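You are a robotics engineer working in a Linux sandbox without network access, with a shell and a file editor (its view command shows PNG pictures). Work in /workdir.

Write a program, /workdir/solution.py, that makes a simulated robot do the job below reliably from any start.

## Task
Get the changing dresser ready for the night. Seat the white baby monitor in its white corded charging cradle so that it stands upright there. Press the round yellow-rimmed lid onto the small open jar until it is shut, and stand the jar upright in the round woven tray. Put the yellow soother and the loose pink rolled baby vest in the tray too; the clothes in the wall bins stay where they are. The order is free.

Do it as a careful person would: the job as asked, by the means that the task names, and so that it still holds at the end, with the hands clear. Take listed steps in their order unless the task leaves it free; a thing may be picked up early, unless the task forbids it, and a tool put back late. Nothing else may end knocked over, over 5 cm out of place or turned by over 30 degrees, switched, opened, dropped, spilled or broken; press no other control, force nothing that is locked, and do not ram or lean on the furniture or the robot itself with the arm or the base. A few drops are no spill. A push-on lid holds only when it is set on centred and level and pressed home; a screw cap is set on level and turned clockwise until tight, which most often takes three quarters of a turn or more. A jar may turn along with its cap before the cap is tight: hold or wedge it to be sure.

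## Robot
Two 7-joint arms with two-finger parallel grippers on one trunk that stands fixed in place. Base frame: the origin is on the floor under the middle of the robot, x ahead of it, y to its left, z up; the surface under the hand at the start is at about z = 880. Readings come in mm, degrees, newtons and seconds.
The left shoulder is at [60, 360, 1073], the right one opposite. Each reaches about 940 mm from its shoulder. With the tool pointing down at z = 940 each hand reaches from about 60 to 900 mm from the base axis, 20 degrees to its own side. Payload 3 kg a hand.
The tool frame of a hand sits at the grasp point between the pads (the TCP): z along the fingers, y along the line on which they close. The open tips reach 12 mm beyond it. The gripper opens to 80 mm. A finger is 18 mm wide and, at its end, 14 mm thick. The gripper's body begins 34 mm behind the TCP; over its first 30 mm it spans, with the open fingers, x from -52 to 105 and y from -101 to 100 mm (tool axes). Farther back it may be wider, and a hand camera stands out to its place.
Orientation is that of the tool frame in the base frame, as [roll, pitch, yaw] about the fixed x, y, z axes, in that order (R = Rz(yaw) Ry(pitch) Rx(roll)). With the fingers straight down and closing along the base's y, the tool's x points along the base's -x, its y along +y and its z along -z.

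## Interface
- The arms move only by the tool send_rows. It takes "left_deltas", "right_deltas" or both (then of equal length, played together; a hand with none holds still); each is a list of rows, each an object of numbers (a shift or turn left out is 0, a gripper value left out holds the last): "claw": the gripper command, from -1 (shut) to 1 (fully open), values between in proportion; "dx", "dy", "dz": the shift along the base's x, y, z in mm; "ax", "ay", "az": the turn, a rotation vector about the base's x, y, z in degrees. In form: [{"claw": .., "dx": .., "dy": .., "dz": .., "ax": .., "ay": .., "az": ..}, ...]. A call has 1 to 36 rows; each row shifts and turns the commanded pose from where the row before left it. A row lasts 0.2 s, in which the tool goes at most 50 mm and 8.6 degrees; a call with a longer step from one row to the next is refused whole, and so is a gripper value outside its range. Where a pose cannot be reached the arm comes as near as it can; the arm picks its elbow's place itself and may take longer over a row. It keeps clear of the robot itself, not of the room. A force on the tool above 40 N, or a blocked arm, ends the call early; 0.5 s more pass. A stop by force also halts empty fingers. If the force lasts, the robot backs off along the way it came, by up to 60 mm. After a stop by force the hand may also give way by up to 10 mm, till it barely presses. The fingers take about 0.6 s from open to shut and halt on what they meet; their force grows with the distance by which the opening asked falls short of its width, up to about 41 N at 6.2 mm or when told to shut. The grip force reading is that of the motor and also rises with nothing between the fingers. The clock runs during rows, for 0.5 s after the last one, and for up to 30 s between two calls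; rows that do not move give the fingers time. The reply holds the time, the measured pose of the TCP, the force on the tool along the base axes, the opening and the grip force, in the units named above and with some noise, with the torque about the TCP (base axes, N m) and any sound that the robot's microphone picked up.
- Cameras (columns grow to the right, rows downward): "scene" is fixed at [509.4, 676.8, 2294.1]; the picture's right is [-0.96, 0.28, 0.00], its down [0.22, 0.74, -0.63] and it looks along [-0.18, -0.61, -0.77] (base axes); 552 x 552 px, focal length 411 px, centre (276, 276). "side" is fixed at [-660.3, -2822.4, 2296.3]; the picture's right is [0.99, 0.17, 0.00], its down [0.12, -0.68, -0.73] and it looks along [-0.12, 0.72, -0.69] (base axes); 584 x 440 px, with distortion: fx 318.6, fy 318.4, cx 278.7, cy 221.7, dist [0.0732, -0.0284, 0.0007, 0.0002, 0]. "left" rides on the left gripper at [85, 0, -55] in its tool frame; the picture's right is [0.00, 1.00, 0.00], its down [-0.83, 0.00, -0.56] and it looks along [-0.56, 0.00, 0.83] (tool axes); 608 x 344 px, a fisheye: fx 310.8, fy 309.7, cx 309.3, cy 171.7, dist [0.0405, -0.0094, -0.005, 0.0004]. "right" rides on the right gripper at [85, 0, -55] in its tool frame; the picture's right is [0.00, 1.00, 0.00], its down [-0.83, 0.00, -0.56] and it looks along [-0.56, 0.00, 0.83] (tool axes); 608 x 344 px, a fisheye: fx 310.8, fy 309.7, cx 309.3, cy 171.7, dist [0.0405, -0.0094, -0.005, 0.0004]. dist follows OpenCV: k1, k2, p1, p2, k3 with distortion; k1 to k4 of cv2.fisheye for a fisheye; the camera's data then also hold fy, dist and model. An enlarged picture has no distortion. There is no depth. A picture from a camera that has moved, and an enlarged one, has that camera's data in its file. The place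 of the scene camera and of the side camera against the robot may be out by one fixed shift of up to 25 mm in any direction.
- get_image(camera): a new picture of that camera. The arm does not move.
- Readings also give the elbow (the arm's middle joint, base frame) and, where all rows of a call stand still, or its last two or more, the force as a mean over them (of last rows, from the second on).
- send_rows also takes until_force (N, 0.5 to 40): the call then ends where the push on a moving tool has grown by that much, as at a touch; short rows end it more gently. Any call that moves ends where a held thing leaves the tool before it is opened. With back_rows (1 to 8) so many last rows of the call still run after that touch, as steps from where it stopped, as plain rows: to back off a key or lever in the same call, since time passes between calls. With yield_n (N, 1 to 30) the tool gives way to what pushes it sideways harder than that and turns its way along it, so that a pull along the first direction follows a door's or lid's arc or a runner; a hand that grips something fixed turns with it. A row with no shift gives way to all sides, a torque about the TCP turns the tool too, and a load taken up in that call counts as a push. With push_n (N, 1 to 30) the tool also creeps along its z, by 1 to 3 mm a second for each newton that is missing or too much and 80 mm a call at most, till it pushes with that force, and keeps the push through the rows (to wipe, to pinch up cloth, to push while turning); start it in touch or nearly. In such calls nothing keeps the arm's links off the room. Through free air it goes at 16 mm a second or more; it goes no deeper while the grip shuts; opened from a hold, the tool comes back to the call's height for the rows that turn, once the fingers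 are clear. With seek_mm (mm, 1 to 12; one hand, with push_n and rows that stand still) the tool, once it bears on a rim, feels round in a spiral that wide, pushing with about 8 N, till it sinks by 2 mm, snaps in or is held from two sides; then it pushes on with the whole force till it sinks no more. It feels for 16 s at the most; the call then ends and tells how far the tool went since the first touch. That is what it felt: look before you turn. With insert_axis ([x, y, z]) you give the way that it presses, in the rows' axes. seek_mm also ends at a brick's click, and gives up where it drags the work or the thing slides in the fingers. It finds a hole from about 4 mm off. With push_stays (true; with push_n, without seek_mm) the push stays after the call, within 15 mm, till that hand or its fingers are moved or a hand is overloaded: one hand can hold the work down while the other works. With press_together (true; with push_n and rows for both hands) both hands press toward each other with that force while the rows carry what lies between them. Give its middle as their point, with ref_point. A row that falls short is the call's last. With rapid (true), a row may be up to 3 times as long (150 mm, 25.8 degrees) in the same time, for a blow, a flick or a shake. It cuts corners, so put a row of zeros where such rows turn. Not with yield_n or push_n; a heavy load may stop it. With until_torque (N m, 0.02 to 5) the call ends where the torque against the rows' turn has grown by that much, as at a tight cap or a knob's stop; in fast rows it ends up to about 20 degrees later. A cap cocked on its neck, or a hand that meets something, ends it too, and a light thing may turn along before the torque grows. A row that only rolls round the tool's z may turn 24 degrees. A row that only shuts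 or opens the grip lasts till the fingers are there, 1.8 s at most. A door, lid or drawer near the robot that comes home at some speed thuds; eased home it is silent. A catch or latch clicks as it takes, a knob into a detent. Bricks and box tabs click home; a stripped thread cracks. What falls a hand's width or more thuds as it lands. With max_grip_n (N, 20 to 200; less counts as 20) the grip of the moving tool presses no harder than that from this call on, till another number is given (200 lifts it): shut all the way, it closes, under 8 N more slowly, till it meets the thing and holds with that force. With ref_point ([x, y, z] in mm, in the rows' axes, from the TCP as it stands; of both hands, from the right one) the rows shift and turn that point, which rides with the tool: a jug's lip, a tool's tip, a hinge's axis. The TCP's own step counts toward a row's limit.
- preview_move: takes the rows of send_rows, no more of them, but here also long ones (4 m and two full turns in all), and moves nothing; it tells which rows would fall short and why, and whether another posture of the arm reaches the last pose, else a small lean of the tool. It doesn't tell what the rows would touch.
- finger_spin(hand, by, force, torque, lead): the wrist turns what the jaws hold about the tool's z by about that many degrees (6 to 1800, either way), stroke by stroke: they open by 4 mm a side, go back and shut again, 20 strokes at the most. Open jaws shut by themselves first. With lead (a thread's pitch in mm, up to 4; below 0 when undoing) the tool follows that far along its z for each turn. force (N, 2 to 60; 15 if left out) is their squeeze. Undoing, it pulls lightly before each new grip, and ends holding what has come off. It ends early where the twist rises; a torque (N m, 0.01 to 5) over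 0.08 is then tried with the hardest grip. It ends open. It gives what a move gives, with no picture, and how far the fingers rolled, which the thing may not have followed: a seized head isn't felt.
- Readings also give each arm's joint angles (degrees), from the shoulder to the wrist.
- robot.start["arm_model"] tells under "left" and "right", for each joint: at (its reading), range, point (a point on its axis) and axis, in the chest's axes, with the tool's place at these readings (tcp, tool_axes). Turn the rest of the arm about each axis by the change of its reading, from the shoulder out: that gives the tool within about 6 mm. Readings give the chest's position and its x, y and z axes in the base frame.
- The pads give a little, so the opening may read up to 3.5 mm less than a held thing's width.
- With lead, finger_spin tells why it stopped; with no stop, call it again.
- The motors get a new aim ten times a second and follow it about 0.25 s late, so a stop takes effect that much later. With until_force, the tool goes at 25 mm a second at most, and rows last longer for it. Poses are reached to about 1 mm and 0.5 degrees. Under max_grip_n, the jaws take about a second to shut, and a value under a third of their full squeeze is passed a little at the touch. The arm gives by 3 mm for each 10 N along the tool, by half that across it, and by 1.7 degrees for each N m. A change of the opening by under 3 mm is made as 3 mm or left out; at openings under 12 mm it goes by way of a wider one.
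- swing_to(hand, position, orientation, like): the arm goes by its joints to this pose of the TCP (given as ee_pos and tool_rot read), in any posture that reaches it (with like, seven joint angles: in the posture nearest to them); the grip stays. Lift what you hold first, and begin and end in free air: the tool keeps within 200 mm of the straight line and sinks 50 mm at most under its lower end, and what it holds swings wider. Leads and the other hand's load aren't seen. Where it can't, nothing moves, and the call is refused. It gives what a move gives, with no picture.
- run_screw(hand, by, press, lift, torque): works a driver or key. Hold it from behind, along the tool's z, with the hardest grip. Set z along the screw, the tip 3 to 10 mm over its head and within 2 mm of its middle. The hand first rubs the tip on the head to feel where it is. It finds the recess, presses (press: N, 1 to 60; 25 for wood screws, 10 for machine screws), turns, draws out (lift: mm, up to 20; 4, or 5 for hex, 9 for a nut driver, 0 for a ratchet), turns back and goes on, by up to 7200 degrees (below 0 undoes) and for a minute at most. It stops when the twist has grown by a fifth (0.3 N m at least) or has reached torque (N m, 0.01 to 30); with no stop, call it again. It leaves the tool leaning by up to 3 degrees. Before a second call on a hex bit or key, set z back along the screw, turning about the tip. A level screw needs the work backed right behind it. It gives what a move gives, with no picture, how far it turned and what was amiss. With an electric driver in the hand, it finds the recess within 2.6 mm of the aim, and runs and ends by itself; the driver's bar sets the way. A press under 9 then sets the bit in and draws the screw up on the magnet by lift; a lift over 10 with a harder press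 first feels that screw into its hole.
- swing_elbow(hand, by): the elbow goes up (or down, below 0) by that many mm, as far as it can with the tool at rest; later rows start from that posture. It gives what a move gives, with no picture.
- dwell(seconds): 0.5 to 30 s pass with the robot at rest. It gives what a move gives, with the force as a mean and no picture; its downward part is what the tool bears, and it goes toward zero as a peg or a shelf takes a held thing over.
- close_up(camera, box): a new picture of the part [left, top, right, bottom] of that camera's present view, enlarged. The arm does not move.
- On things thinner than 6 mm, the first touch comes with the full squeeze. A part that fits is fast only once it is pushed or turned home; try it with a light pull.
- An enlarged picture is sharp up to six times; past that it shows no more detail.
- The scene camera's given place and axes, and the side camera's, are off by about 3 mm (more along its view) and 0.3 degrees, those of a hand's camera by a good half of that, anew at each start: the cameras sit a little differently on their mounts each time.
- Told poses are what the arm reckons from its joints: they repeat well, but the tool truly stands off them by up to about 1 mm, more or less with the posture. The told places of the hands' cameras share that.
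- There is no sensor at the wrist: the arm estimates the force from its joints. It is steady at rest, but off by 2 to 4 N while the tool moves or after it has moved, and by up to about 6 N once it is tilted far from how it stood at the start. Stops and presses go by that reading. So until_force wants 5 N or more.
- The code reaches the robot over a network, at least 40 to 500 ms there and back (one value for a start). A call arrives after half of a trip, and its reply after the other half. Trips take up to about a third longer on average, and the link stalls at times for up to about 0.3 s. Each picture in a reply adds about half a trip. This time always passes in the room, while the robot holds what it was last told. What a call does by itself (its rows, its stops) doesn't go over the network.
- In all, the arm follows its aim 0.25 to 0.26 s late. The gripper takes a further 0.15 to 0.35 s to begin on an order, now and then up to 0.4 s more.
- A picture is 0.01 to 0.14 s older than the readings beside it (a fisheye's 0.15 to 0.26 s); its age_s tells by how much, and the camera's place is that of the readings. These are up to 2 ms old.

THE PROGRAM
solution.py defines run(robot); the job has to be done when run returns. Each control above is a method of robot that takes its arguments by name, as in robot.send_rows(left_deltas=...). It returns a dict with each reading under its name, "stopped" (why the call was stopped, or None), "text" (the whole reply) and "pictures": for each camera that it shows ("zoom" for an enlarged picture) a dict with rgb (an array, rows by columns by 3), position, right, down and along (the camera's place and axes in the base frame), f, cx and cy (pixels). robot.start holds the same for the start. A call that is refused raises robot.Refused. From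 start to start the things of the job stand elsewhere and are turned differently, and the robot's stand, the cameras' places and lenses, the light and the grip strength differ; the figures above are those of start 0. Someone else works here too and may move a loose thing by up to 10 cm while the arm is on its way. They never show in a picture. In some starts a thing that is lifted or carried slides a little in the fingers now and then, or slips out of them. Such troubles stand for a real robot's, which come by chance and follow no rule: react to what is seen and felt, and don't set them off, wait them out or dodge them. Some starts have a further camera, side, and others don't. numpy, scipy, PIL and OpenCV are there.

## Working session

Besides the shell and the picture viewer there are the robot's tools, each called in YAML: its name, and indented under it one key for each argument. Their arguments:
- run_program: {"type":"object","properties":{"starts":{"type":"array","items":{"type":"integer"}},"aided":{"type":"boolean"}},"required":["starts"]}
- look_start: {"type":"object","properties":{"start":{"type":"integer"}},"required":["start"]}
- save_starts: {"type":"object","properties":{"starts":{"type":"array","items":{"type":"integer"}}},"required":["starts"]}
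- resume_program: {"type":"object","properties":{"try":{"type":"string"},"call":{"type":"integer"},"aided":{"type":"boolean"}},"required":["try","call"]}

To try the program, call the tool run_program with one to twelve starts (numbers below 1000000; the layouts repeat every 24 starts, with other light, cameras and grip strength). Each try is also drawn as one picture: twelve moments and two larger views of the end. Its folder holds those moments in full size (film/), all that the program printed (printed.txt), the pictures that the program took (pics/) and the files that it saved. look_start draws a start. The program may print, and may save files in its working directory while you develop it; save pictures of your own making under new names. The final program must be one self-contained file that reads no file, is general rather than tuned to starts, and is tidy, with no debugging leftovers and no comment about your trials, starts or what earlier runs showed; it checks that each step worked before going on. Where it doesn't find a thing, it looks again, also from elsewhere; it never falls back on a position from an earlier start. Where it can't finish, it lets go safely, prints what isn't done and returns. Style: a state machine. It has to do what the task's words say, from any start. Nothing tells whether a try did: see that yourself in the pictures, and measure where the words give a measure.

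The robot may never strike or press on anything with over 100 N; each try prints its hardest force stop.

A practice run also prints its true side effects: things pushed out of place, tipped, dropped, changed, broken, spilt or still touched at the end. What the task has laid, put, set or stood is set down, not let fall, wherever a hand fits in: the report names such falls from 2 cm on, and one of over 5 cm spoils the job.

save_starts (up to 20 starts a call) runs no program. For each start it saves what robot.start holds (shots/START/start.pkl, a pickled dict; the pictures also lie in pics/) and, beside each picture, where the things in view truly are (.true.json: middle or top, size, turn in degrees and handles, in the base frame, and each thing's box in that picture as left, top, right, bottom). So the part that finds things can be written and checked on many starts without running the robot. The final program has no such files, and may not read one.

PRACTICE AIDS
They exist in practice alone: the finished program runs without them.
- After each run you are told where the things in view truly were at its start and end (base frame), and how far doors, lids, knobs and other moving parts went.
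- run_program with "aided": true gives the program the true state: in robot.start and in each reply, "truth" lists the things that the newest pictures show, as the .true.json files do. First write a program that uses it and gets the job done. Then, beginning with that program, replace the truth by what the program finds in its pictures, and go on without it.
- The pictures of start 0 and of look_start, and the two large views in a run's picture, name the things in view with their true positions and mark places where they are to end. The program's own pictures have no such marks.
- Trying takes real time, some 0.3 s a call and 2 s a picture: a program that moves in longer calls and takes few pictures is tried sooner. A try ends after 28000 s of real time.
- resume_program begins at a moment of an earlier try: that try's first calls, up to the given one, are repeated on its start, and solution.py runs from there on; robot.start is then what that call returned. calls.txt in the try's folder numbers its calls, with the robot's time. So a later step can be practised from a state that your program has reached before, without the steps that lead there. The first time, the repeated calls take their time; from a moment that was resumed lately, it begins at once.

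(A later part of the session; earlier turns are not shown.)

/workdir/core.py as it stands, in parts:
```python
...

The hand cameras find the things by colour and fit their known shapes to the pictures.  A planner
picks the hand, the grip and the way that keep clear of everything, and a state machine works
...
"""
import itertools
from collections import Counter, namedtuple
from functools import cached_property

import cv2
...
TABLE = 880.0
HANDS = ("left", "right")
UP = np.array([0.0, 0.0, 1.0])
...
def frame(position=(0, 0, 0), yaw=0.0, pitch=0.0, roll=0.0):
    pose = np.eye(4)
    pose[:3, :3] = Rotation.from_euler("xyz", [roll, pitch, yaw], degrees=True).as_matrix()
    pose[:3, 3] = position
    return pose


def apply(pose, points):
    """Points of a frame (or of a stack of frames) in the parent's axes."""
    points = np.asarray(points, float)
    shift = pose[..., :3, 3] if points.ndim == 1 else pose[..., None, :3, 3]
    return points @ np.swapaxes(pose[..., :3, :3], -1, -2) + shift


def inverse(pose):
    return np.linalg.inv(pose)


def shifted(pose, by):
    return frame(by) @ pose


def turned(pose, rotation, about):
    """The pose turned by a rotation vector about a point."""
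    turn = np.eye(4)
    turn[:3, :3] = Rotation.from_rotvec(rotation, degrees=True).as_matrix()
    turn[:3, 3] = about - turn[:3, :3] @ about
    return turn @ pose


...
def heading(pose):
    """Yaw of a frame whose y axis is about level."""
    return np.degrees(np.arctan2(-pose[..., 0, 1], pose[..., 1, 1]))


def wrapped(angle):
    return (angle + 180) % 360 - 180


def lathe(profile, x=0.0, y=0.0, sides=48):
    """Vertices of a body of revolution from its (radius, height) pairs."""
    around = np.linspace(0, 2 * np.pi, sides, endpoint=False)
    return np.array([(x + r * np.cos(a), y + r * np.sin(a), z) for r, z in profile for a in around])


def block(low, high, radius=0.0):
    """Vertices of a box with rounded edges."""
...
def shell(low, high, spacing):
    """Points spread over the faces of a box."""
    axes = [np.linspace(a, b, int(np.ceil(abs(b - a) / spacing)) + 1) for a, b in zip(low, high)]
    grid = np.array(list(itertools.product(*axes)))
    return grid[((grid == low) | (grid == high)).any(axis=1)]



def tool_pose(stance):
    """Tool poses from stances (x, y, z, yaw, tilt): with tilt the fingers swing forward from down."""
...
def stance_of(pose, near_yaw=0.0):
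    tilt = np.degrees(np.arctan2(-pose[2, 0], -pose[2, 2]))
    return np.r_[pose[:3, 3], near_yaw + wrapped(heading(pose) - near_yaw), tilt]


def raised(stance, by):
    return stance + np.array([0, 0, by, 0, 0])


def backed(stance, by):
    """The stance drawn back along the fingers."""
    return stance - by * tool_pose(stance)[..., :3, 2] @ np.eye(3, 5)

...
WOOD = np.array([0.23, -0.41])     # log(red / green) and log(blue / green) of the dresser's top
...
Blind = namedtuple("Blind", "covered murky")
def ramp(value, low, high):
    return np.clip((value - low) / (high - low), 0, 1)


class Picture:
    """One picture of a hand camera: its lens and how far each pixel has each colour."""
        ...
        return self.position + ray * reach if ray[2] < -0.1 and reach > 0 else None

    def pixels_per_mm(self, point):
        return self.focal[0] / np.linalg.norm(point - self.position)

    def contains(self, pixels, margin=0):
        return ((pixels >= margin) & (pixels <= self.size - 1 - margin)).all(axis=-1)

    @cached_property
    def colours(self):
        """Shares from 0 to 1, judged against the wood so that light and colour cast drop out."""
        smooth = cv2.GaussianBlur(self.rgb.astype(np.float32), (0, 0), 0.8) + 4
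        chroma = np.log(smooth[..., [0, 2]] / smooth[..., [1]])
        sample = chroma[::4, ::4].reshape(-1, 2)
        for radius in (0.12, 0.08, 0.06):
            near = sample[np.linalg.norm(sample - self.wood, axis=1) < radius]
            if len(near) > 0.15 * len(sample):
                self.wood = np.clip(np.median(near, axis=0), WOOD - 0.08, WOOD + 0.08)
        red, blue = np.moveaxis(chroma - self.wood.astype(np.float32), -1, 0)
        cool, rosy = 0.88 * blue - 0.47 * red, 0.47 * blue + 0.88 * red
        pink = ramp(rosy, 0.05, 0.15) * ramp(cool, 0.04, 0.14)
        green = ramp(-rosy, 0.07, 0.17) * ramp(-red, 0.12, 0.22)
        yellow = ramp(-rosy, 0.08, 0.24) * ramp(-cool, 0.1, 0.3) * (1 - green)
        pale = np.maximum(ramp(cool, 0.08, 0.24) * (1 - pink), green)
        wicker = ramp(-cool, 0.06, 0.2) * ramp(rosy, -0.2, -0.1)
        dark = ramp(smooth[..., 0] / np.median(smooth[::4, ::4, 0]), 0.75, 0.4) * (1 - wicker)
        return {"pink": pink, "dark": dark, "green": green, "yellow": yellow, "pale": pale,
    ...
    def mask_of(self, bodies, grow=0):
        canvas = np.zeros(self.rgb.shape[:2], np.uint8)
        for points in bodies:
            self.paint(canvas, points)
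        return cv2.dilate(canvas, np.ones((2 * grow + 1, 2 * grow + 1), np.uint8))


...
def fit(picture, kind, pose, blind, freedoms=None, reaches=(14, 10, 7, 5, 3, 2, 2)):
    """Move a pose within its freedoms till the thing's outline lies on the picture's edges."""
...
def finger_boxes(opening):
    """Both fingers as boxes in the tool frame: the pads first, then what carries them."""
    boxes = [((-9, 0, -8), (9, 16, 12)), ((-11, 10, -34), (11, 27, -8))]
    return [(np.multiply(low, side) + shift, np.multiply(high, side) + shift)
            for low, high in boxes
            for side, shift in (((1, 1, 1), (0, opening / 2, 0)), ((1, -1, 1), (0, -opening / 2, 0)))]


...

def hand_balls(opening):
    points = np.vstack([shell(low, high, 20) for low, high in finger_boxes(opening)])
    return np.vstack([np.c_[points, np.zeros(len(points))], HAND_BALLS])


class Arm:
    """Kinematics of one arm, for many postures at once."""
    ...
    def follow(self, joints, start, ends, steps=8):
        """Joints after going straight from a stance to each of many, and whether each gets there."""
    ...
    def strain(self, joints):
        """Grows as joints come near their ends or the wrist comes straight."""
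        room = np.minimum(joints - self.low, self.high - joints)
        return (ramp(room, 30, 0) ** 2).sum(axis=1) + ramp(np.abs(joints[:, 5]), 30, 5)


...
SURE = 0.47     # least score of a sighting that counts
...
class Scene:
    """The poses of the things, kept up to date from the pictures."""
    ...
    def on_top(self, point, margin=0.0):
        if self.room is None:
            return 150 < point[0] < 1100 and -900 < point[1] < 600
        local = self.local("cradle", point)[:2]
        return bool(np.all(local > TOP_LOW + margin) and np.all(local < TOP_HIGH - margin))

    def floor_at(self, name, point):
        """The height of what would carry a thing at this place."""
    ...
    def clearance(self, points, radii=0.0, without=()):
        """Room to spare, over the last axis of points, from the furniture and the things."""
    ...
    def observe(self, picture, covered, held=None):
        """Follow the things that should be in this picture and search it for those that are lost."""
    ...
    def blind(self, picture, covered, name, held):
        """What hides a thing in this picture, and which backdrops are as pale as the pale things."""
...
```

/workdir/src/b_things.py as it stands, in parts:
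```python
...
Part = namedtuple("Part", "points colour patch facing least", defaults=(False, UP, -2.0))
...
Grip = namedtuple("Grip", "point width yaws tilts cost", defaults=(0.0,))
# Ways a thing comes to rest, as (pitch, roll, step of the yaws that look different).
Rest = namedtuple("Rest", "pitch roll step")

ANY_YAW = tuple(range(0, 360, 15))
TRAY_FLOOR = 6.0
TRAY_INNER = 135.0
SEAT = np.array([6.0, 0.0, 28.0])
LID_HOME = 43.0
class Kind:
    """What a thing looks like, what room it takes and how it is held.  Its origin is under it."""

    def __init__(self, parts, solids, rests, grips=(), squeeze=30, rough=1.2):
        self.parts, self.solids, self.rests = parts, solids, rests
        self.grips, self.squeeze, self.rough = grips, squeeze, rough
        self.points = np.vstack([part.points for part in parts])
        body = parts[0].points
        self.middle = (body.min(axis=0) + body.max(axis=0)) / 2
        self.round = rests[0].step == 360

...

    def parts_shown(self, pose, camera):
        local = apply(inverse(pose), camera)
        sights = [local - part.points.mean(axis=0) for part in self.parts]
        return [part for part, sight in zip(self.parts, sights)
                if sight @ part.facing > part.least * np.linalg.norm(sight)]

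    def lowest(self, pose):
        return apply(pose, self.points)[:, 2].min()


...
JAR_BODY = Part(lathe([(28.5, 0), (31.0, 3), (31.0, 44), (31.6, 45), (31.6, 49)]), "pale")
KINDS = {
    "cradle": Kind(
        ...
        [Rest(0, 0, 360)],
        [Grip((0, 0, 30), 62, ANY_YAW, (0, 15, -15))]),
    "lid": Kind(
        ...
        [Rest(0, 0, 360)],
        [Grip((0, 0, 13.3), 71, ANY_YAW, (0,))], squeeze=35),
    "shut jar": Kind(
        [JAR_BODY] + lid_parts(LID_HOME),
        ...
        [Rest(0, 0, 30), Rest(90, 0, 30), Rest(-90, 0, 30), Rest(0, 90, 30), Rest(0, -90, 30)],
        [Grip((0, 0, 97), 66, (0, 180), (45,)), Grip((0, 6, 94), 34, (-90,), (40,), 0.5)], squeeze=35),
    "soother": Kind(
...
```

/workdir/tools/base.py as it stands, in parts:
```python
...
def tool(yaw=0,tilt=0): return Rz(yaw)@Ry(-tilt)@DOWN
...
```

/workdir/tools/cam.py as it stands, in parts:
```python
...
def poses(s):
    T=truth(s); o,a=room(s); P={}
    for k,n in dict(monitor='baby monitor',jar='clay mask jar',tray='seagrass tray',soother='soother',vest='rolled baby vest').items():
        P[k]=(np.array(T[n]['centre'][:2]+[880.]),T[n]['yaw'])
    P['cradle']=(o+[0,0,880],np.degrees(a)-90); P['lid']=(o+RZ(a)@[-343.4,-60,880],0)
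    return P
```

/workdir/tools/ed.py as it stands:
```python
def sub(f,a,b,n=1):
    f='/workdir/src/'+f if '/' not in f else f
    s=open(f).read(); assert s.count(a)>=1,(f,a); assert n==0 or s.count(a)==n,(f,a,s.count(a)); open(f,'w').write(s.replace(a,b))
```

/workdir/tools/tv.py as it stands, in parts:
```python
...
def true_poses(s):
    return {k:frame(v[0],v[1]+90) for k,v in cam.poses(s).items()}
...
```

```bash
cd /workdir; python3 - <<'E'
import sys; sys.path.insert(0,'tools')
from ed import sub
sub('a_head.py','from functools import cached_property\n','from enum import Enum, auto\nfrom functools import cached_property\n')
sub('a_head.py','import itertools\n','import copy\nimport itertools\n')
sub('a_head.py','''def backed(stance, by):''','''def sampled(stances, step, turn):
    """Stances along a chain of straight legs, at most `step` mm and `turn` degrees apart."""
    legs = []
    for start, end in zip(stances, stances[1:]):
        count = max(np.linalg.norm((end - start)[:3]) / step, np.linalg.norm((end - start)[3:]) / turn, 1)
        legs.append(np.linspace(start, end, int(np.ceil(count)) + 1)[1:])
    return legs


def backed(stance, by):''')
sub('b_things.py','''Rest = namedtuple("Rest", "pitch roll step")''','''Rest = namedtuple("Rest", "pitch roll step")''')
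sub('b_things.py','''grips=(), squeeze=30, rough=1.2):''','''grips=(), squeeze=30, rough=1.2, upright=False):''')
sub('b_things.py','''        self.points = np.vstack''','''        self.upright = upright
        self.points = np.vstack''')
sub('b_things.py','''    def parts_shown(''','''    @cached_property
    def skin(self):
        """Points spread over the thing, to tell what it would touch."""
        points = []
        for solid in self.solids:
            (x, y, _), radius = np.add(solid.low, solid.high) / 2, (solid.high[0] - solid.low[0]) / 2
            rings = [(radius, z) for z in np.linspace(solid.low[2], solid.high[2], 3)]
            points.append(lathe(rings, x, y, 12) if solid.rounded else shell(solid.low, solid.high, 24))
        return np.vstack(points)

    def parts_shown(''')
s=open('src/b_things.py').read()
s=s.replace('''[Grip((0, 0, 30), 62, ANY_YAW, (0, 15, -15))]),''','''JAR_GRIPS, upright=True),''')
s=s.replace('''KINDS = {''','''JAR_GRIPS = [Grip((0, 0, 30), 62, ANY_YAW, (0, 15, -15)), Grip((0, 0, 26), 62, (0, 180), (35, -55), 1.0)]
KINDS = {''')
s=s.replace('''(0,))], squeeze=35),''','''(0,))], squeeze=35, upright=True),''')
s=s.replace('''[Grip((0, 0, 97), 66, (0, 180), (45,)), Grip((0, 6, 94), 34, (-90,), (40,), 0.5)], squeeze=35),''','''[Grip((0, 0, 97), 66, (0,), (45,)), Grip((0, 0, 97), 66, (180,), (45,)),
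         Grip((0, 6, 94), 34, (-90,), (40,), 0.5)], squeeze=35, upright=True),''')
open('src/b_things.py','w').write(s)
sub('d_body.py','''def hand_balls(opening):''','''def pads(opening):
    """The dark finger pads as a thing to fit, in the tool frame."""
    points = np.vstack([block((-9.5, 1, -4.2), (8.7, 9.4, 10)),
                        lathe([(10, 0.7)], -0.4, 2.9, 12)[:, (0, 2, 1)]]) + (0, opening / 2, 0)
    return Kind([Part(points * (1, side, 1), "dark") for side in (1, -1)], [], [Rest(0, 0, 30)], rough=0.5)


def hand_balls(opening):''')
E
cat > src/f_hand.py <<'E'


# ---------------------------------------------------------------------------------- the hands

OPEN = 80.0
# What a hand holds: its pose in the tool frame, its axis that is to point down, and its width.
Load = namedtuple("Load", "name pose down width")


class Setback(Exception):
    """A step didn't go as it should."""


class Hand:
    """One arm with its gripper and camera."""

    def __init__(self, robot, side):
        self.robot, self.side, self.reading = robot, side, robot.start
        chest = frame(robot.start["chest position"])
        chest[:3, :3] = np.array(robot.start["chest axes"]).T
        self.arm = Arm(robot.start["arm_model"][side], chest)
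        self.outward = 1 if side == "left" else -1
        self.yaw = 0.0
        self.wood = WOOD
        self.camera_error = None
        self.load = None
        self.parked = False

    def read(self, name):
        return np.array(self.reading[f"{self.side}_{name}"], float)

    @property
    def pose(self):
        return frame(self.read("ee_pos"), *self.read("tool_rot")[::-1])

    @property
    def stance(self):
        return stance_of(self.pose, self.yaw)

    @property
    def joints(self):
        return self.read("joint angles")

    @property
    def opening(self):
        return float(self.read("gripper_width"))

    def send(self, rows, **options):
        self.reading = self.robot.send_rows(**{f"{self.side}_deltas": rows}, **options)
        return self.reading["stopped"]

    def rows(self, stances, step, turn):
        """The rows that lead through the stances, with a halt at each, and the yaw after each row."""
        pose, rows = self.pose, []
        for leg in sampled([self.stance] + list(stances), step, turn):
            for stance in np.vstack([leg, leg[-1]]):
                goal = tool_pose(stance)
                spin = Rotation.from_matrix(goal[:3, :3] @ pose[:3, :3].T).as_rotvec(degrees=True)
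                change = np.r_[goal[:3, 3] - pose[:3, 3], spin].round(3).tolist()
                rows.append((dict(zip(("dx", "dy", "dz", "ax", "ay", "az"), change)), stance[3]))
                pose = goal
        return rows + rows[-1:]

    def can_follow(self, stances):
        rows = [row for row, _ in self.rows(stances, 150, 30)]
        return "fall short" not in self.robot.preview_move(**{f"{self.side}_deltas": rows[:36]})["text"]

    def move(self, *stances, step=45.0, touch=None, opening=None):
        """Go straight through the stances.  True if all the way, False after a touch of `touch` N."""
        self.parked = False
        rows = self.rows(stances, step, 7.5 if self.load is None else 6.0)
        if opening is not None:
            rows[0][0]["claw"] = 2 * opening / OPEN - 1
        for first in range(0, len(rows), 36):
            batch, yaws = zip(*rows[first:first + 36])
            stopped = self.send(list(batch), **({"until_force": touch} if touch else {}))
            self.yaw = min(yaws, key=lambda yaw: abs(wrapped(yaw - heading(self.pose))))
            if self.load and not self.holds():
                raise Setback(f"the {self.load.name} slipped from the fingers")
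            if stopped and touch:
                return False
            if stopped:
                raise Setback(stopped)
        return True

    def settle(self, stance, within):
        """Make up for what the last move left over."""
        for _ in range(3):
            if np.linalg.norm((self.stance - stance)[:3]) < within:
                return
            self.move(stance)
        if np.linalg.norm((self.stance - stance)[:3]) > 4:
            raise Setback("the hand doesn't get where it should")

    def holds(self):
        return self.opening > 0.5 * self.load.width and self.read("finger_force") > 4

    def shut(self, force):
        self.send([{"claw": -1}], max_grip_n=force)
        for _ in range(5):
            before = self.opening
            self.send([{"claw": -1}] * 2)
            if abs(self.opening - before) < 0.5:
                break

    def open(self, opening):
        self.load = None
        for _ in range(3):
            self.send([{"claw": 2 * opening / OPEN - 1}] * 2)
            if abs(self.opening - opening) < 3.5:
                break

    def picture(self, data=None):
        """A picture from where the camera truly sits, and the mask of the fingers in it."""
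        data = data or self.robot.get_image(camera=self.side)["pictures"][self.side]
        picture = Picture(data, self.wood)
        if self.camera_error is None and self.opening > OPEN - 2:
            self.calibrate(picture)
        if self.camera_error is not None:
            picture.position = picture.position - self.pose[:3, :3] @ self.camera_error
        fingers = [apply(self.pose, block(np.minimum(a, b), np.maximum(a, b))) for a, b in finger_boxes(self.opening)]
        return picture, picture.mask_of(fingers, grow=2)

    def calibrate(self, picture):
        """The finger pads seem shifted by as much as the camera sits off its told place."""
        clear = np.zeros(picture.rgb.shape[:2], np.uint8)
        sighting = fit(picture, pads(self.opening), self.pose, Blind(clear, clear), 10 * np.eye(3, 6),
                       (6, 5, 4, 3, 2, 1.5, 1, 1))
        if sighting.score > 0.55:
            self.camera_error = (inverse(self.pose) @ sighting.pose)[:3, 3]
E
cat > src/g_plan.py <<'E'


# --------------------------------------------------------------------------------- planning

HOVER = 70.0        # from here the open hand goes in to grip
LIFT = 25.0         # a thing is lifted by this much, and lowered from as high
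# Where a thing is to go: spots under it, their costs, its yaws there (None for any), what carries it.
Goal = namedtuple("Goal", "spots costs headings support", defaults=(None, None))
Option = namedtuple("Option", "cost stance joints")
Move = namedtuple("Move", "cost name hand grip pick place goal")


def opening_for(width):
    return min(OPEN, width + 34)


def balls_for(opening, load=None):
    balls = hand_balls(opening)
    if load is None:
        return balls
    points = apply(load.pose, KINDS[load.name].skin)
    return np.vstack([balls, np.c_[points, np.zeros(len(points))]])


def load_of(name, pose, stance, width):
    """What a hand at this stance holds once it has gripped the thing at this pose."""
    down = -UP if KINDS[name].upright else -pose[2, :3]
    return Load(name, inverse(tool_pose(stance)) @ pose, down, width)


class Planner:
    """Finds grips, places and ways that the arms reach and that keep clear of everything."""

    def __init__(self, scene, hands):
        self.scene, self.hands = scene, hands

    def hand_spare(self, stances, balls, without, floor):
        """Room to spare around the hand at each stance; the fingertips may come close to the floor."""
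        points = apply(tool_pose(stances), balls[:, :3])
        body = (points[..., 2] - balls[:, 3])[..., (balls[:, 2] < -30) & (balls[:, 3] + np.abs(balls[:, 0]) > 15)]
        spare = np.minimum(self.scene.clearance(points, balls[:, 3], without), 2 * (body.min(axis=-1) - floor - 5))
        return np.where(points[..., 2].min(axis=-1) > floor - 1, spare, -1.0)

    def arm_spare(self, hand, joints, without):
        return self.scene.clearance(*hand.arm.balls(joints), without)

    def best(self, hand, start, stances, costs, balls, without, floor, bound=np.inf):
        """The cheapest of the stances that can be gone into, from above and along the fingers, or None."""
        away = stances[:, :3] - hand.arm.points[0]
        twist = wrapped(stances[:, 3] - np.degrees(np.arctan2(away[:, 1], away[:, 0])))
        costs = (costs + 0.8 * (twist / 180) ** 2 + 0.3 * np.abs(stances[:, 3] - start.stance[3]) / 180
                 + 0.3 * np.abs(stances[:, 4]) / 45 + np.linalg.norm(away, axis=1) / 1000)
        wrists = backed(stances, 207)[:, :3] - hand.arm.points[0]
        order = [i for i in np.argsort(costs) if np.linalg.norm(wrists[i]) < 800 and abs(stances[i, 4]) < 60]
        best = None
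        for first in range(0, len(order), 40):
            batch = np.array([i for i in order[first:first + 40] if costs[i] < bound])
            if not len(batch):
                break
            ends = stances[batch]
            column = np.stack([ends, raised(ends, LIFT), backed(ends, HOVER / 2), backed(ends, HOVER)], axis=1)
            spare = self.hand_spare(column, balls, without, floor).min(axis=1)
            batch, ends, spare = batch[spare > 0], ends[spare > 0], spare[spare > 0]
            if not len(batch):
                continue
            above, reached = hand.arm.follow(start.joints, start.stance, backed(ends, HOVER))
            joints, arrived = hand.arm.follow(above, backed(ends, HOVER), ends, steps=2)
            spare = np.min([spare, self.arm_spare(hand, above, without), self.arm_spare(hand, joints, without)], axis=0)
            total = costs[batch] + hand.arm.strain(joints) + 3 * ramp(spare, 22, 0) ** 2
            total[~(reached & arrived & (spare > 0))] = np.inf
            if total.min() < bound:
                bound = total.min()
                best = Option(bound, ends[total.argmin()], joints[total.argmin()])
        return best

    def beside(self, name):
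        """The things that a grip on this one needn't keep clear of: itself and what carries it."""
        floor = KINDS[name].lowest(self.scene.poses[name])
        return (name, "jar") if name == "lid" and floor > TABLE + 40 else (name,)

    def picks(self, name):
        """The best stance for each hand, grip and tilt."""
        pose, found = self.scene.poses[name], []
        floor = KINDS[name].lowest(pose)
        for hand, grip in itertools.product(self.hands, KINDS[name].grips):
            balls = balls_for(opening_for(grip.width))
            for tilt in grip.tilts:
                tools = pose @ tool_pose([(*grip.point, yaw, tilt) for yaw in grip.yaws])
                level = [tool for tool in tools if abs(tool[2, 1]) < 0.05]
                stances = np.array([stance_of(tool, near) for tool in level for near in (-180, 180)]).reshape(-1, 5)
                stances = stances[np.abs(stances[:, 3]) < 235]
                pick = self.best(hand, hand, stances, grip.cost, balls, self.beside(name), floor)
                if pick:
                    found.append((hand, grip, pick))
        return sorted(found, key=lambda entry: entry[2].cost)

    def stances_at(self, load, spots, yaws):
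        """Stances, by spot and yaw of the hand, that bring the load to rest on these spots."""
        kind, down = KINDS[load.name], load.pose[:3, :3] @ load.down
        tools = tool_pose([(0, 0, 0, yaw, np.degrees(np.arctan2(down[0], down[2]))) for yaw in yaws])
        stances = np.array([stance_of(tool, yaw) for tool, yaw in zip(tools, yaws)])
        stances[:, :2] = -apply(tools @ load.pose, kind.middle)[:, :2]
        stances[:, 2] = -kind.lowest(tools[0] @ load.pose)
        return stances + (np.asarray(spots) @ np.eye(3, 5))[:, None]

    def place(self, hand, start, load, goal, bound=np.inf):
        if goal.headings is None:
            yaws = start.stance[3] + np.arange(-360, 361, 20)
            turn_costs = np.zeros(len(yaws))
        else:
            own = heading(tool_pose(self.stances_at(load, [(0, 0, 0)], [0])[0, 0]) @ load.pose)
            yaws = np.add.outer(wrapped(np.array(list(goal.headings)) - own), (-360, 0, 360)).ravel()
            turn_costs = np.repeat(list(goal.headings.values()), 3)
        keep = np.abs(yaws) < 235
        stances = self.stances_at(load, goal.spots, yaws[keep]).reshape(-1, 5)
        costs = np.add.outer(goal.costs, turn_costs[keep]).ravel()
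        balls = balls_for(opening_for(load.width), load)
        return self.best(hand, start, stances, costs, balls, (load.name, goal.support), goal.spots[0][2], bound)

    def move(self, name, goal, picks=None):
        """The cheapest way to bring a thing to its goal in one grip, or None."""
        best = None
        for hand, grip, pick in self.picks(name) if picks is None else picks:
            load = load_of(name, self.scene.poses[name], pick.stance, grip.width)
            place = self.place(hand, pick, load, goal, best.cost - pick.cost if best else np.inf)
            if place:
                best = Move(pick.cost + place.cost, name, hand, grip, pick.stance, place.stance, goal)
        return best

    def after(self, move):
        """A planner for the scene as it will be after a move."""
        scene = copy.copy(self.scene)
        pose = tool_pose(move.place) @ inverse(tool_pose(move.pick)) @ scene.poses[move.name]
        scene.poses = {**scene.poses, move.name: pose}
        return Planner(scene, self.hands)

    def route(self, hand, end, without=()):
        """Stances that lead to `end` clear of everything: low with a load, high with an empty hand."""
        start, load, room = hand.stance, hand.load, self.scene.room
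        if room is None:
            return [end]
        without = (*without, load.name) if load else without
        balls = balls_for(hand.opening if load else OPEN, load)
        hang = start[2] - apply(hand.pose, balls[:, :3])[:, 2].min()
        far = np.linalg.norm((end - start)[:2]) > 60 or abs(end[3] - start[3]) > 30
        heights = (0, 55, 80, 110, 150, 190, 230) if load else (0, 60, 120, 190, 240, 300)[3 * far:]
        across = np.r_[np.cross(UP, (end - start)[:3] + 1e-3), 0, 0]
        across /= np.linalg.norm(across)

        def drawn_out(stance):
            depth = max(self.scene.local("cradle", stance[:3])[0] + 270, 0)
            return stance - depth * np.r_[room[:3, 0], 0, 0]

        ways = []
        for height in heights:
            a, b = (raised(stance, max(TABLE + height + hang - stance[2], 0)) for stance in (start, end))
            ways += [[a, b], [b], [a], [a, drawn_out(a), drawn_out(b), b], [drawn_out(start), drawn_out(b), b]]
            ways += [[a, (a + b) / 2 + aside * across, b] for aside in (-160, -80, 80, 160)]
        rated = []
        for way in ways:
            way = [start] + way + [end]
            way = [start] + [b for a, b in zip(way, way[1:]) if np.abs(b - a).max() > 0.01]
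            stances = np.vstack([start] + sampled(way, 15, 5))
            height = stances[:, 2].mean() - hang - TABLE
            if load is None or all(self.scene.on_top(stance[:3], 10) for stance in way[1:-1]):
                rated.append((15 * len(stances) + 25 * len(way) + (6 * height if load else 0), way, stances))
        need = min(12, *self.hand_spare(np.array([start, end]), balls, without, TABLE - 3)) - 1
        for least in (need, min(need, 3), min(need, 0) - 3):
            for _, way, stances in sorted(rated, key=lambda entry: entry[0]):
                if (self.hand_spare(stances, balls, without, TABLE - 3).min() > least
                        and self.arm_follows(hand, way, without) and hand.can_follow(way[1:] or [end])):
                    return way[1:] or [end]
        raise Setback("there is no clear way")

    def arm_follows(self, hand, way, without):
        joints = hand.joints
        least = min(self.arm_spare(hand, joints[None], without)[0], 0) - 4
        for start, leg in zip(way, sampled(way, 30, 10)):
            postures, reached = hand.arm.follow(joints, start, leg)
            if not reached.all() or self.arm_spare(hand, postures, without).min() < least:
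                return False
            joints = postures[-1]
        return True
E
cat > src/h_job.py <<'E'


# ---------------------------------------------------------------------------- the state machine

class State(Enum):
    SURVEY = auto()
    CHOOSE = auto()
    APPROACH = auto()
    GRASP = auto()
    CARRY = auto()
    SET_DOWN = auto()
    PRESS = auto()
    RELEASE = auto()
    RECOVER = auto()
    FINISH = auto()
    DONE = auto()


# Where the hands look from, as (hand, stance in the cradle's frame); the first two see it all as a rule.
VIEWS = [(0, (-370, -30, 340, 0, -8)), (1, (-370, -430, 340, 0, -8)),
         (1, (-240, -380, 290, 0, -12)), (1, (-290, -560, 280, -40, -10)), (1, (-290, -260, 280, 60, -10)),
         (0, (-240, -90, 290, 0, -12)), (0, (-290, 40, 280, -70, -10)), (0, (-400, -160, 240, 20, 0))]
PARKING = np.array([250.0, 470.0, 1230.0, 0.0, 0.0])
MOST_TRIES = 7
PRESS_FORCE = 32.0
TO_DO = {"monitor": "the monitor isn't seated in its cradle", "lid": "the lid isn't on the jar",
         "vest": "the vest isn't in the tray", "soother": "the soother isn't in the tray",
         "shut jar": "the shut jar isn't standing in the tray"}


class Job:
    """Each state is a method that does its step, checks it and names the next state."""

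    def __init__(self, robot):
        self.robot = robot
        self.hands = [Hand(robot, side) for side in HANDS]
        self.scene = Scene()
        self.planner = Planner(self.scene, self.hands)
        self.hand = self.hands[0]
        self.move = None
        self.place = None
        self.tries = Counter()
        self.checked = False

    def run(self):
        for hand in self.hands:
            self.look(hand, self.robot.start["pictures"].get(hand.side))
        state = State.SURVEY
        while state is not State.DONE:
            try:
                state = getattr(self, state.name.lower())()
            except (Setback, self.robot.Refused) as setback:
                print(f"{state.name}: {setback}")
                self.tries["setbacks"] += 1
                state = State.RECOVER if self.tries["setbacks"] < 5 * MOST_TRIES else State.FINISH

    # What all states share

    def look(self, hand, data=None):
        """Take a picture and bring the scene, and the pose of what the hand holds, up to date."""
        picture, covered = hand.picture(data)
        name = hand.load.name if hand.load else None
        if name:
            kind, pose, (x, y, z) = KINDS[name], hand.pose @ hand.load.pose, hand.pose[:3, :3].T
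            freedoms = np.array([[*6 * x, 0, 0, 0], [*y, 0, 0, 0], [*6 * z, 0, 0, 0], [0, 0, 0, *5 * y]])
            self.scene.poses[name] = pose
            sighting = fit(picture, kind, pose, self.scene.blind(picture, covered, name, None), freedoms)
            if sighting.score > SURE and sighting.seen > 0.15:
                pose = self.scene.poses[name] = sighting.pose
                hand.load = hand.load._replace(pose=inverse(hand.pose) @ pose)
            covered |= picture.mask_of([apply(pose, part.points) for part in kind.parts], grow=4)
        self.scene.observe(picture, covered, name)
        hand.wood = picture.wood

    def just_seen(self, name):
        return self.scene.seen_at.get(name) == self.scene.pictures

    def travel(self, hand, stance, opening=None):
        hand.move(*self.planner.route(hand, stance), step=30 if hand.load else 45, opening=opening)
        hand.settle(stance, 3)

    def park(self, hand):
        if not hand.parked:
            self.travel(hand, PARKING * (1, hand.outward, 1, 1, 1), OPEN)
            hand.parked = True

    def use(self, hand):
        for other in self.hands:
            if other is not hand:
                self.park(other)
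        self.hand = hand

    def view(self, index, local):
        hand, stance = self.hands[index], np.array(local, float)
        if self.scene.room is None:
            stance[:3] = min(stance[0] + 720, 400), stance[1] + 200, stance[2] + TABLE
        else:
            stance[:3] = apply(self.scene.room, stance[:3])
            stance[3] += heading(self.scene.room)
        self.use(hand)
        self.travel(hand, stance, OPEN)
        self.look(hand)

    def is_done(self, name):
        scene = self.scene
        if name == "lid":
            return "shut jar" in scene.names
        base = "cradle" if name == "monitor" else "tray"
        if name not in scene.names or {name, base} & scene.lost:
            return False
        if KINDS[name].upright and scene.poses[name][2, 2] < 0.99:
            return False
        x, y, _ = scene.local(base, scene.middle(name))
        return abs(x - SEAT[0]) < 18 and abs(y) < 18 if name == "monitor" else np.hypot(x, y) < TRAY_INNER - 22

    def pending(self):
        """What is still to do, in order: the monitor first, unless it would then be in the way."""
        names = [name for name in TO_DO if not self.is_done(name)]
        loose = set(self.scene.names) - self.scene.lost - {"cradle", "tray", "monitor"}
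        if self.scene.room is not None and any(np.hypot(*self.scene.local("cradle", self.scene.middle(name))[:2]) < 200
                                               for name in loose):
            names.sort(key=lambda name: name == "monitor")
        return names

    def goal_of(self, name, scene, turns=(0,)):
        if name == "monitor":
            return Goal([apply(scene.room, SEAT)], [0], {heading(scene.room) + turn: 0 for turn in turns}, "cradle")
        if name == "lid":
            return Goal([scene.poses["jar"][:3, 3] + LID_HOME * UP], [0], None, "jar")
        spots = np.vstack([lathe([(radius, TRAY_FLOOR)], sides=sides) for radius, sides in ((0, 1), (40, 8), (75, 14))])
        return Goal(spots + scene.poses["tray"][:3, 3], np.zeros(len(spots)))

    def free_spots(self, name):
        """Goals on the open top of the dresser, those that both hands reach well first."""
        spots = apply(self.scene.room, list(itertools.product(range(-350, -130, 50), range(-420, 41, 55), [0])))
        crowding = ramp(self.scene.clearance(spots[:, None] + 20 * UP, without=(name,)), 100, 40)
        costs = np.linalg.norm(spots[:, :2] - (500, 0), axis=1) / 250 + 2 * crowding
        turns = {heading(self.scene.room) + turn: abs(turn) / 60 for turn in range(-180, 180, 15)}
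        return [Goal([spots[i]], [0], turns if name == "monitor" else None) for i in np.argsort(costs)
                if self.scene.floor_at(name, spots[i]) == TABLE and crowding[i] < 1]

    def staged(self, mover, name):
        """A move that puts `mover` somewhere from where the job on `name` can be done."""
        picks = self.planner.picks(mover)
        moves = filter(None, (self.planner.move(mover, goal, picks) for goal in self.free_spots(mover)))
        for move in sorted(itertools.islice(moves, 6), key=lambda move: move.cost):
            later = self.planner.after(move)
            if later.move(name, self.goal_of(name, later.scene)):
                return move
        return None

    # The states

    def survey(self):
        """Look over the dresser, from further places too while something is missing."""
        first = self.hands.index(self.hand)
        views = sorted(VIEWS[:2], key=lambda view: view[0] != first) + VIEWS[2:]
        for index, local in views:
            try:
                self.view(index, local)
            except Setback as setback:
                print(f"SURVEY: {setback}")
                continue
            if not self.scene.lost:
                break
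        return State.CHOOSE

    def choose(self):
        """Pick the next move: straight to a goal if there is one, else by way of a free spot."""
        if not self.pending():
            return State.FINISH
        needs = {"monitor": set(), "lid": {"jar"}}
        names = [name for name in self.pending() if name in self.scene.names and self.tries[name] < MOST_TRIES
                 and not (needs.get(name, {"tray"}) | {name, "cradle"}) & self.scene.lost]
        direct = (self.planner.move(name, self.goal_of(name, self.scene)) for name in names)
        staged = (self.staged(mover, name) for name in names for mover in (["jar", "lid"] if name == "lid" else [name]))
        turned_round = (self.planner.move(name, self.goal_of(name, self.scene, (180,)))
                        for name in names if name == "monitor")
        self.move = next(filter(None, itertools.chain(direct, staged, turned_round)), None)
        if self.move is None:
            self.tries["surveys"] += 1
            return State.SURVEY if self.tries["surveys"] < 3 else State.FINISH
        self.tries[self.move.name] += 1
        return State.APPROACH

    def approach(self):
        """Go in to the thing in short steps, and follow it as each picture shows it."""
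        name, hand, stance = self.move.name, self.move.hand, self.move.pick
        relative = inverse(self.scene.poses[name]) @ tool_pose(stance)
        self.use(hand)
        self.travel(hand, backed(stance, HOVER), opening_for(self.move.grip.width))
        for distance in (HOVER / 2, 0, None):
            self.look(hand)
            if not self.just_seen(name):
                self.scene.lost.add(name)
                raise Setback(f"the {name} isn't where it was")
            before, stance = stance, stance_of(self.scene.poses[name] @ relative, stance[3])
            if np.abs(stance - before).max() > 12:
                raise Setback(f"the {name} has moved")
            if distance is not None and not hand.move(backed(stance, distance), step=5, touch=8):
                raise Setback(f"the fingers met something on the way to the {name}")
        hand.settle(stance, 2)
        return State.GRASP

    def grasp(self):
        """Grip, lift a little, and see how the thing sits in the fingers."""
        name, hand, width = self.move.name, self.hand, self.move.grip.width
        pose = self.scene.poses[name]
        hand.shut(KINDS[name].squeeze)
        if not width - 3 * KINDS[name].rough ** 2 < hand.opening < width + 5:
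            raise Setback(f"the fingers closed to {hand.opening:.0f} mm on the {name}")
        load = load_of(name, pose, hand.stance, width)
        centring = self.move.grip.point @ load.pose[1, :3] + load.pose[1, 3]
        hand.load = load._replace(pose=shifted(load.pose, (0, -centring, 0)))
        hand.move(raised(hand.stance, LIFT), step=10)
        self.look(hand)
        return State.CARRY

    def carry(self):
        """Bring the load over its place, with a look shortly before and one on arrival."""
        hand, goal = self.hand, self.move.goal
        for _ in range(8):
            if goal.support or goal.spots[0][2] > TABLE:
                turns = [0] if goal.headings is None else np.array(list(goal.headings)) - heading(self.scene.room)
                goal = self.goal_of(hand.load.name, self.scene, turns)
            place = self.planner.place(hand, hand, hand.load, goal)
            if place is None or goal.support in self.scene.lost:
                raise Setback(f"the {hand.load.name} can't be brought to its place")
            self.place, above = place.stance, raised(place.stance, LIFT)
            if np.abs(above - hand.stance).max() < 6:
                return State.PRESS if goal.support == "jar" else State.SET_DOWN
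            way = self.planner.route(hand, above)
            stances = np.vstack(sampled([hand.stance] + way, 10, 4))
            remaining = np.linalg.norm(stances[:, :2] - above[:2], axis=1)
            if remaining[0] > 130:
                halt = np.flatnonzero(remaining > 80)[-1]
                ends = np.cumsum([len(leg) for leg in sampled([hand.stance] + way, 10, 4)]) - 1
                way = [stances[end] for end in ends if end < halt] + [stances[halt]]
            hand.move(*way, step=30)
            self.look(hand)
        raise Setback(f"the {hand.load.name} doesn't come to rest over its place")

    def set_down(self):
        """Lower the load till it touches."""
        hand = self.hand
        hand.move(raised(self.place, 12), step=8)
        for force in (6, 9):
            arrived = hand.move(raised(self.place, -8), step=2.5, touch=force)
            if arrived or hand.stance[2] < self.place[2] + 7:
                return State.RELEASE
        raise Setback(f"the {hand.load.name} met something above its place")

    def press(self):
        """Centre the lid over the jar, set it on and press it home."""
        hand = self.hand
        for _ in range(3):
            hand.move(raised(self.place, 16))
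            hand.settle(raised(self.place, 16), 0.8)
            self.look(hand)
            spot = self.goal_of("lid", self.scene).spots
            self.place = self.planner.stances_at(hand.load, spot, [hand.stance[3]])[0, 0]
            hand.move(raised(self.place, 9))
            hand.settle(raised(self.place, 9), 0.8)
            hand.move(raised(self.place, -6), step=1.5, touch=8)
            if hand.stance[2] < self.place[2] + 4.5:
                hand.move(raised(hand.stance, -16), step=1.5, touch=PRESS_FORCE)
                if "snap" in hand.reading["text"]:
                    self.scene.join()
                    return State.RELEASE
            hand.move(raised(hand.stance, 12), step=5)
        raise Setback("the lid doesn't go home")

    def release(self):
        """Let go, draw back and see where the thing stands."""
        hand, load = self.hand, self.hand.load
        if load.name in self.scene.names:
            self.scene.put(load.name, hand.pose @ load.pose, load.down)
        hand.open(opening_for(load.width))
        hand.move(backed(hand.stance, HOVER), step=15)
        self.look(hand)
        return State.SURVEY

    def recover(self):
        """Put down what is still held, or draw the open hand back and look."""
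        hand = self.hand
        if hand.load and hand.holds():
            self.tries["put backs"] += 1
            for goal in self.free_spots(hand.load.name):
                if self.planner.place(hand, hand, hand.load, goal):
                    self.move = self.move._replace(goal=goal)
                    return State.CARRY
        if hand.load:
            self.scene.lost.add(hand.load.name)
        hand.open(max(hand.opening, opening_for(self.move.grip.width)) if self.move else OPEN)
        if hand.stance[2] < TABLE + 150:
            hand.move(backed(hand.stance, HOVER / 2), step=10)
        return State.SURVEY

    def finish(self):
        for hand in self.hands:
            self.park(hand)
        for name in self.pending():
            print("Not done:", TO_DO[name])
        return State.DONE


def run(robot):
    Job(robot).run()
E
cat >> src/e_scene.py <<'E'

    def put(self, name, pose, down):
        """Expect a thing that is let go at this pose to settle on what is under it."""
        kind, axis = KINDS[name], pose[:3, :3] @ down
        middle = apply(pose, kind.middle)
        pose = turned(pose, np.degrees(np.cross(axis, -UP)), middle)
        self.poses[name] = shifted(pose, (self.floor_at(name, middle) - kind.lowest(pose)) * UP)
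        self.detail[name] = 0.0
        self.lost.discard(name)

    def join(self):
        """From now on the jar and its lid are one thing."""
        self.names = [name for name in self.names if name not in ("jar", "lid")] + ["shut jar"]
        self.poses["shut jar"], self.detail["shut jar"] = self.poses.pop("jar"), 0.0
        self.poses.pop("lid")
        self.lost -= {"jar", "lid"}
E
tools/build.sh; wc core.py
cat > tools/fake.py <<'E'
"""kinematic-only fake robot with perfect perception, to exercise planner + state machine"""
import sys,time,pickle; sys.path[:0]=['/workdir','/workdir/tools']
import core; from core import *
from tv import true_poses
class Fake:
    class Refused(Exception): pass
    def __init__(s,start):
        s.start=pickle.load(open(f'/workdir/shots/{start%24}/start.pkl','rb')); s.st=dict(s.start); s.t=0; s.calls=0; s.pics=0
        s.world=true_poses(start); s.held={}
        chest=frame(s.start['chest position']); s.arms={h:Arm(s.start['arm_model'][h],chest) for h in HANDS}
    def pose(s,h): return frame(s.st[h+'_ee_pos'],*s.st[h+'_tool_rot'][::-1])
    def preview_move(s,**k): return {'text':'every row is in reach'}
    def send_rows(s,left_deltas=None,right_deltas=None,until_force=None,**k):
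        h='left' if left_deltas else 'right'; rows=left_deltas or right_deltas; st=s.st=dict(s.st); st['stopped']=None; st['text']=''; s.calls+=1; s.t+=0.7
        assert len(rows)<=36
        for r in rows:
            P=s.pose(h); d=np.array([r.get(a,0) for a in('dx','dy','dz')]); w=np.array([r.get(a,0) for a in('ax','ay','az')])
            assert np.linalg.norm(d)<=50 and np.linalg.norm(w)<=8.6,r
            s.t+=max(0.2,np.linalg.norm(d)/25 if until_force else 0)
            Q=shifted(turned(P,w,P[:3,3]),d)
            if h in s.held:
                n,X=s.held[h]; W=Q@X; mid=apply(W,KINDS[n].middle); sc=Scene(); sc.poses=s.world; fl=sc.floor_at(n,mid)
                if n=='lid' and fl>900: fl-=2 if until_force!=PRESS_FORCE else 4
                if until_force and KINDS[n].lowest(W)<fl:
                    st['stopped']='force'; Q=shifted(Q,(fl-KINDS[n].lowest(W))*UP)
                    if until_force==PRESS_FORCE: st['text']='snap'
                s.world[n]=Q@X
                if st['text']=='snap': s.world['shut jar']=s.world.pop('jar'); s.world.pop('lid'); s.held.pop(h)
            a=stance_of(P); j,ok=s.arms[h].follow(np.array(st[h+'_joint angles']),a,stance_of(Q,a[3])[None],steps=1)
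            if not ok[0]: print('   UNREACHED',h,stance_of(Q).round(),j.round())
            st[h+'_joint angles']=j[0]; st[h+'_ee_pos']=Q[:3,3]; st[h+'_tool_rot']=Rotation.from_matrix(Q[:3,:3]).as_euler('xyz',degrees=True)
            if 'claw' in r:
                w=(r['claw']+1)*40; st[h+'_finger_force']=0
                if w==0:
                    n=s.job.move.name; s.held[h]=(n,inverse(Q)@s.world[n]); w=s.job.move.grip.width; st[h+'_finger_force']=20
                else: s.held.pop(h,None)
                st[h+'_gripper_width']=w
            if st['stopped']: break
        return st
class J(Job):
    def look(s,hand,data=None):
        sc=s.scene; sc.pictures+=1; s.robot.pics+=1
        for n in sc.names: sc.poses[n]=s.robot.world[n]; sc.seen_at[n]=sc.pictures
        sc.lost=set()
    def choose(s):
        t=time.time(); r=super().choose(); m=s.move
        if r is State.APPROACH: print(f'  {m.name:9s}{m.hand.side:6s} cost {m.cost:.1f} w{m.grip.width}',m.pick.round().astype(int),'->',m.place.round().astype(int),'STAGE' if m.goal.spots[0][2]==TABLE else '',f'{time.time()-t:.1f}s')
        return r
if __name__=='__main__':
  for s in map(int,sys.argv[1:]):
    t=time.time(); r=Fake(s); j=r.job=J(r); print('start',s); j.run(); print(f'  sim {r.t:.0f}s calls {r.calls} pics {r.pics} cpu {time.time()-t:.0f}',flush=True)
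E
cd tools; python3 fake.py 0 1 2
```

```text
 1359  7793 66651 core.py
start 0
  lid      left   cost 1.1 w71 [496 157 893 -45   0] -> [522 295 936 -45   0]  0.2s
  vest     right  cost 2.9 w48 [ 450 -261  904   -4    0] -> [ 676 -252  910   -4    0]  0.2s
  soother  right  cost 2.2 w16 [ 445 -174  901    7    0] -> [ 601 -252  907    7    0]  2.2s
  shut jar right  cost 2.7 w62 [522 295 910  15  15] -> [ 659 -325  916   75   15]  1.8s
  monitor  left   cost 5.6 w66 [680  60 977 -25  45] -> [ 848  197 1005   -3   45]  1.1s
  sim 144s calls 72 pics 44 cpu 12
start 1
  lid      right  cost 1.4 w71 [343 164 893  30   0] -> [539  85 936  30   0]  0.2s
  vest     right  cost 1.9 w48 [ 342 -106  904  -23    0] -> [ 593 -306  910  -23    0]  1.2s
  soother  right  cost 2.7 w16 [454  22 901  38   0] -> [ 593 -372  907   58    0]  2.5s
SURVEY: there is no clear way
  shut jar right  cost 3.6 w62 [539  85 910  93  15] -> [ 661 -379  916   -7   15]  3.2s
  monitor  left   cost 3.8 w66 [627 -64 977   7  45] -> [ 485  -32  977 -120   45] STAGE 0.8s
  monitor  right  cost 3.2 w34 [480 -29 974 -30  40] -> [485 -26 974 -90  40] STAGE 0.9s
  monitor  right  cost 4.4 w66 [485 -32 977   0  45] -> [ 693  221 1005    0   45]  0.1s
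  sim 219s calls 101 pics 60 cpu 24
start 2
  lid      right  cost 1.3 w71 [355  68 893  15   0] -> [567  52 936  15   0]  0.1s
  vest     left   cost 2.4 w48 [ 329 -323  904  -85    0] -> [ 573 -243  910  -25    0]  0.3s
  soother  right  cost 2.9 w16 [ 360 -124  901    3    0] -> [ 573 -309  907   63    0]  4.0s
  shut jar right  cost 2.8 w62 [567  52 910   1  15] -> [ 641 -316  916    1   15]  3.0s
  monitor  left   cost 2.8 w34 [ 458  187  974 -137   40] -> [496  30 974 -96  40] STAGE 0.8s
  monitor  left   cost 5.5 w66 [495  24 977  -6  45] -> [ 709   93 1005   -6   45]  0.1s
  sim 183s calls 87 pics 52 cpu 19
```

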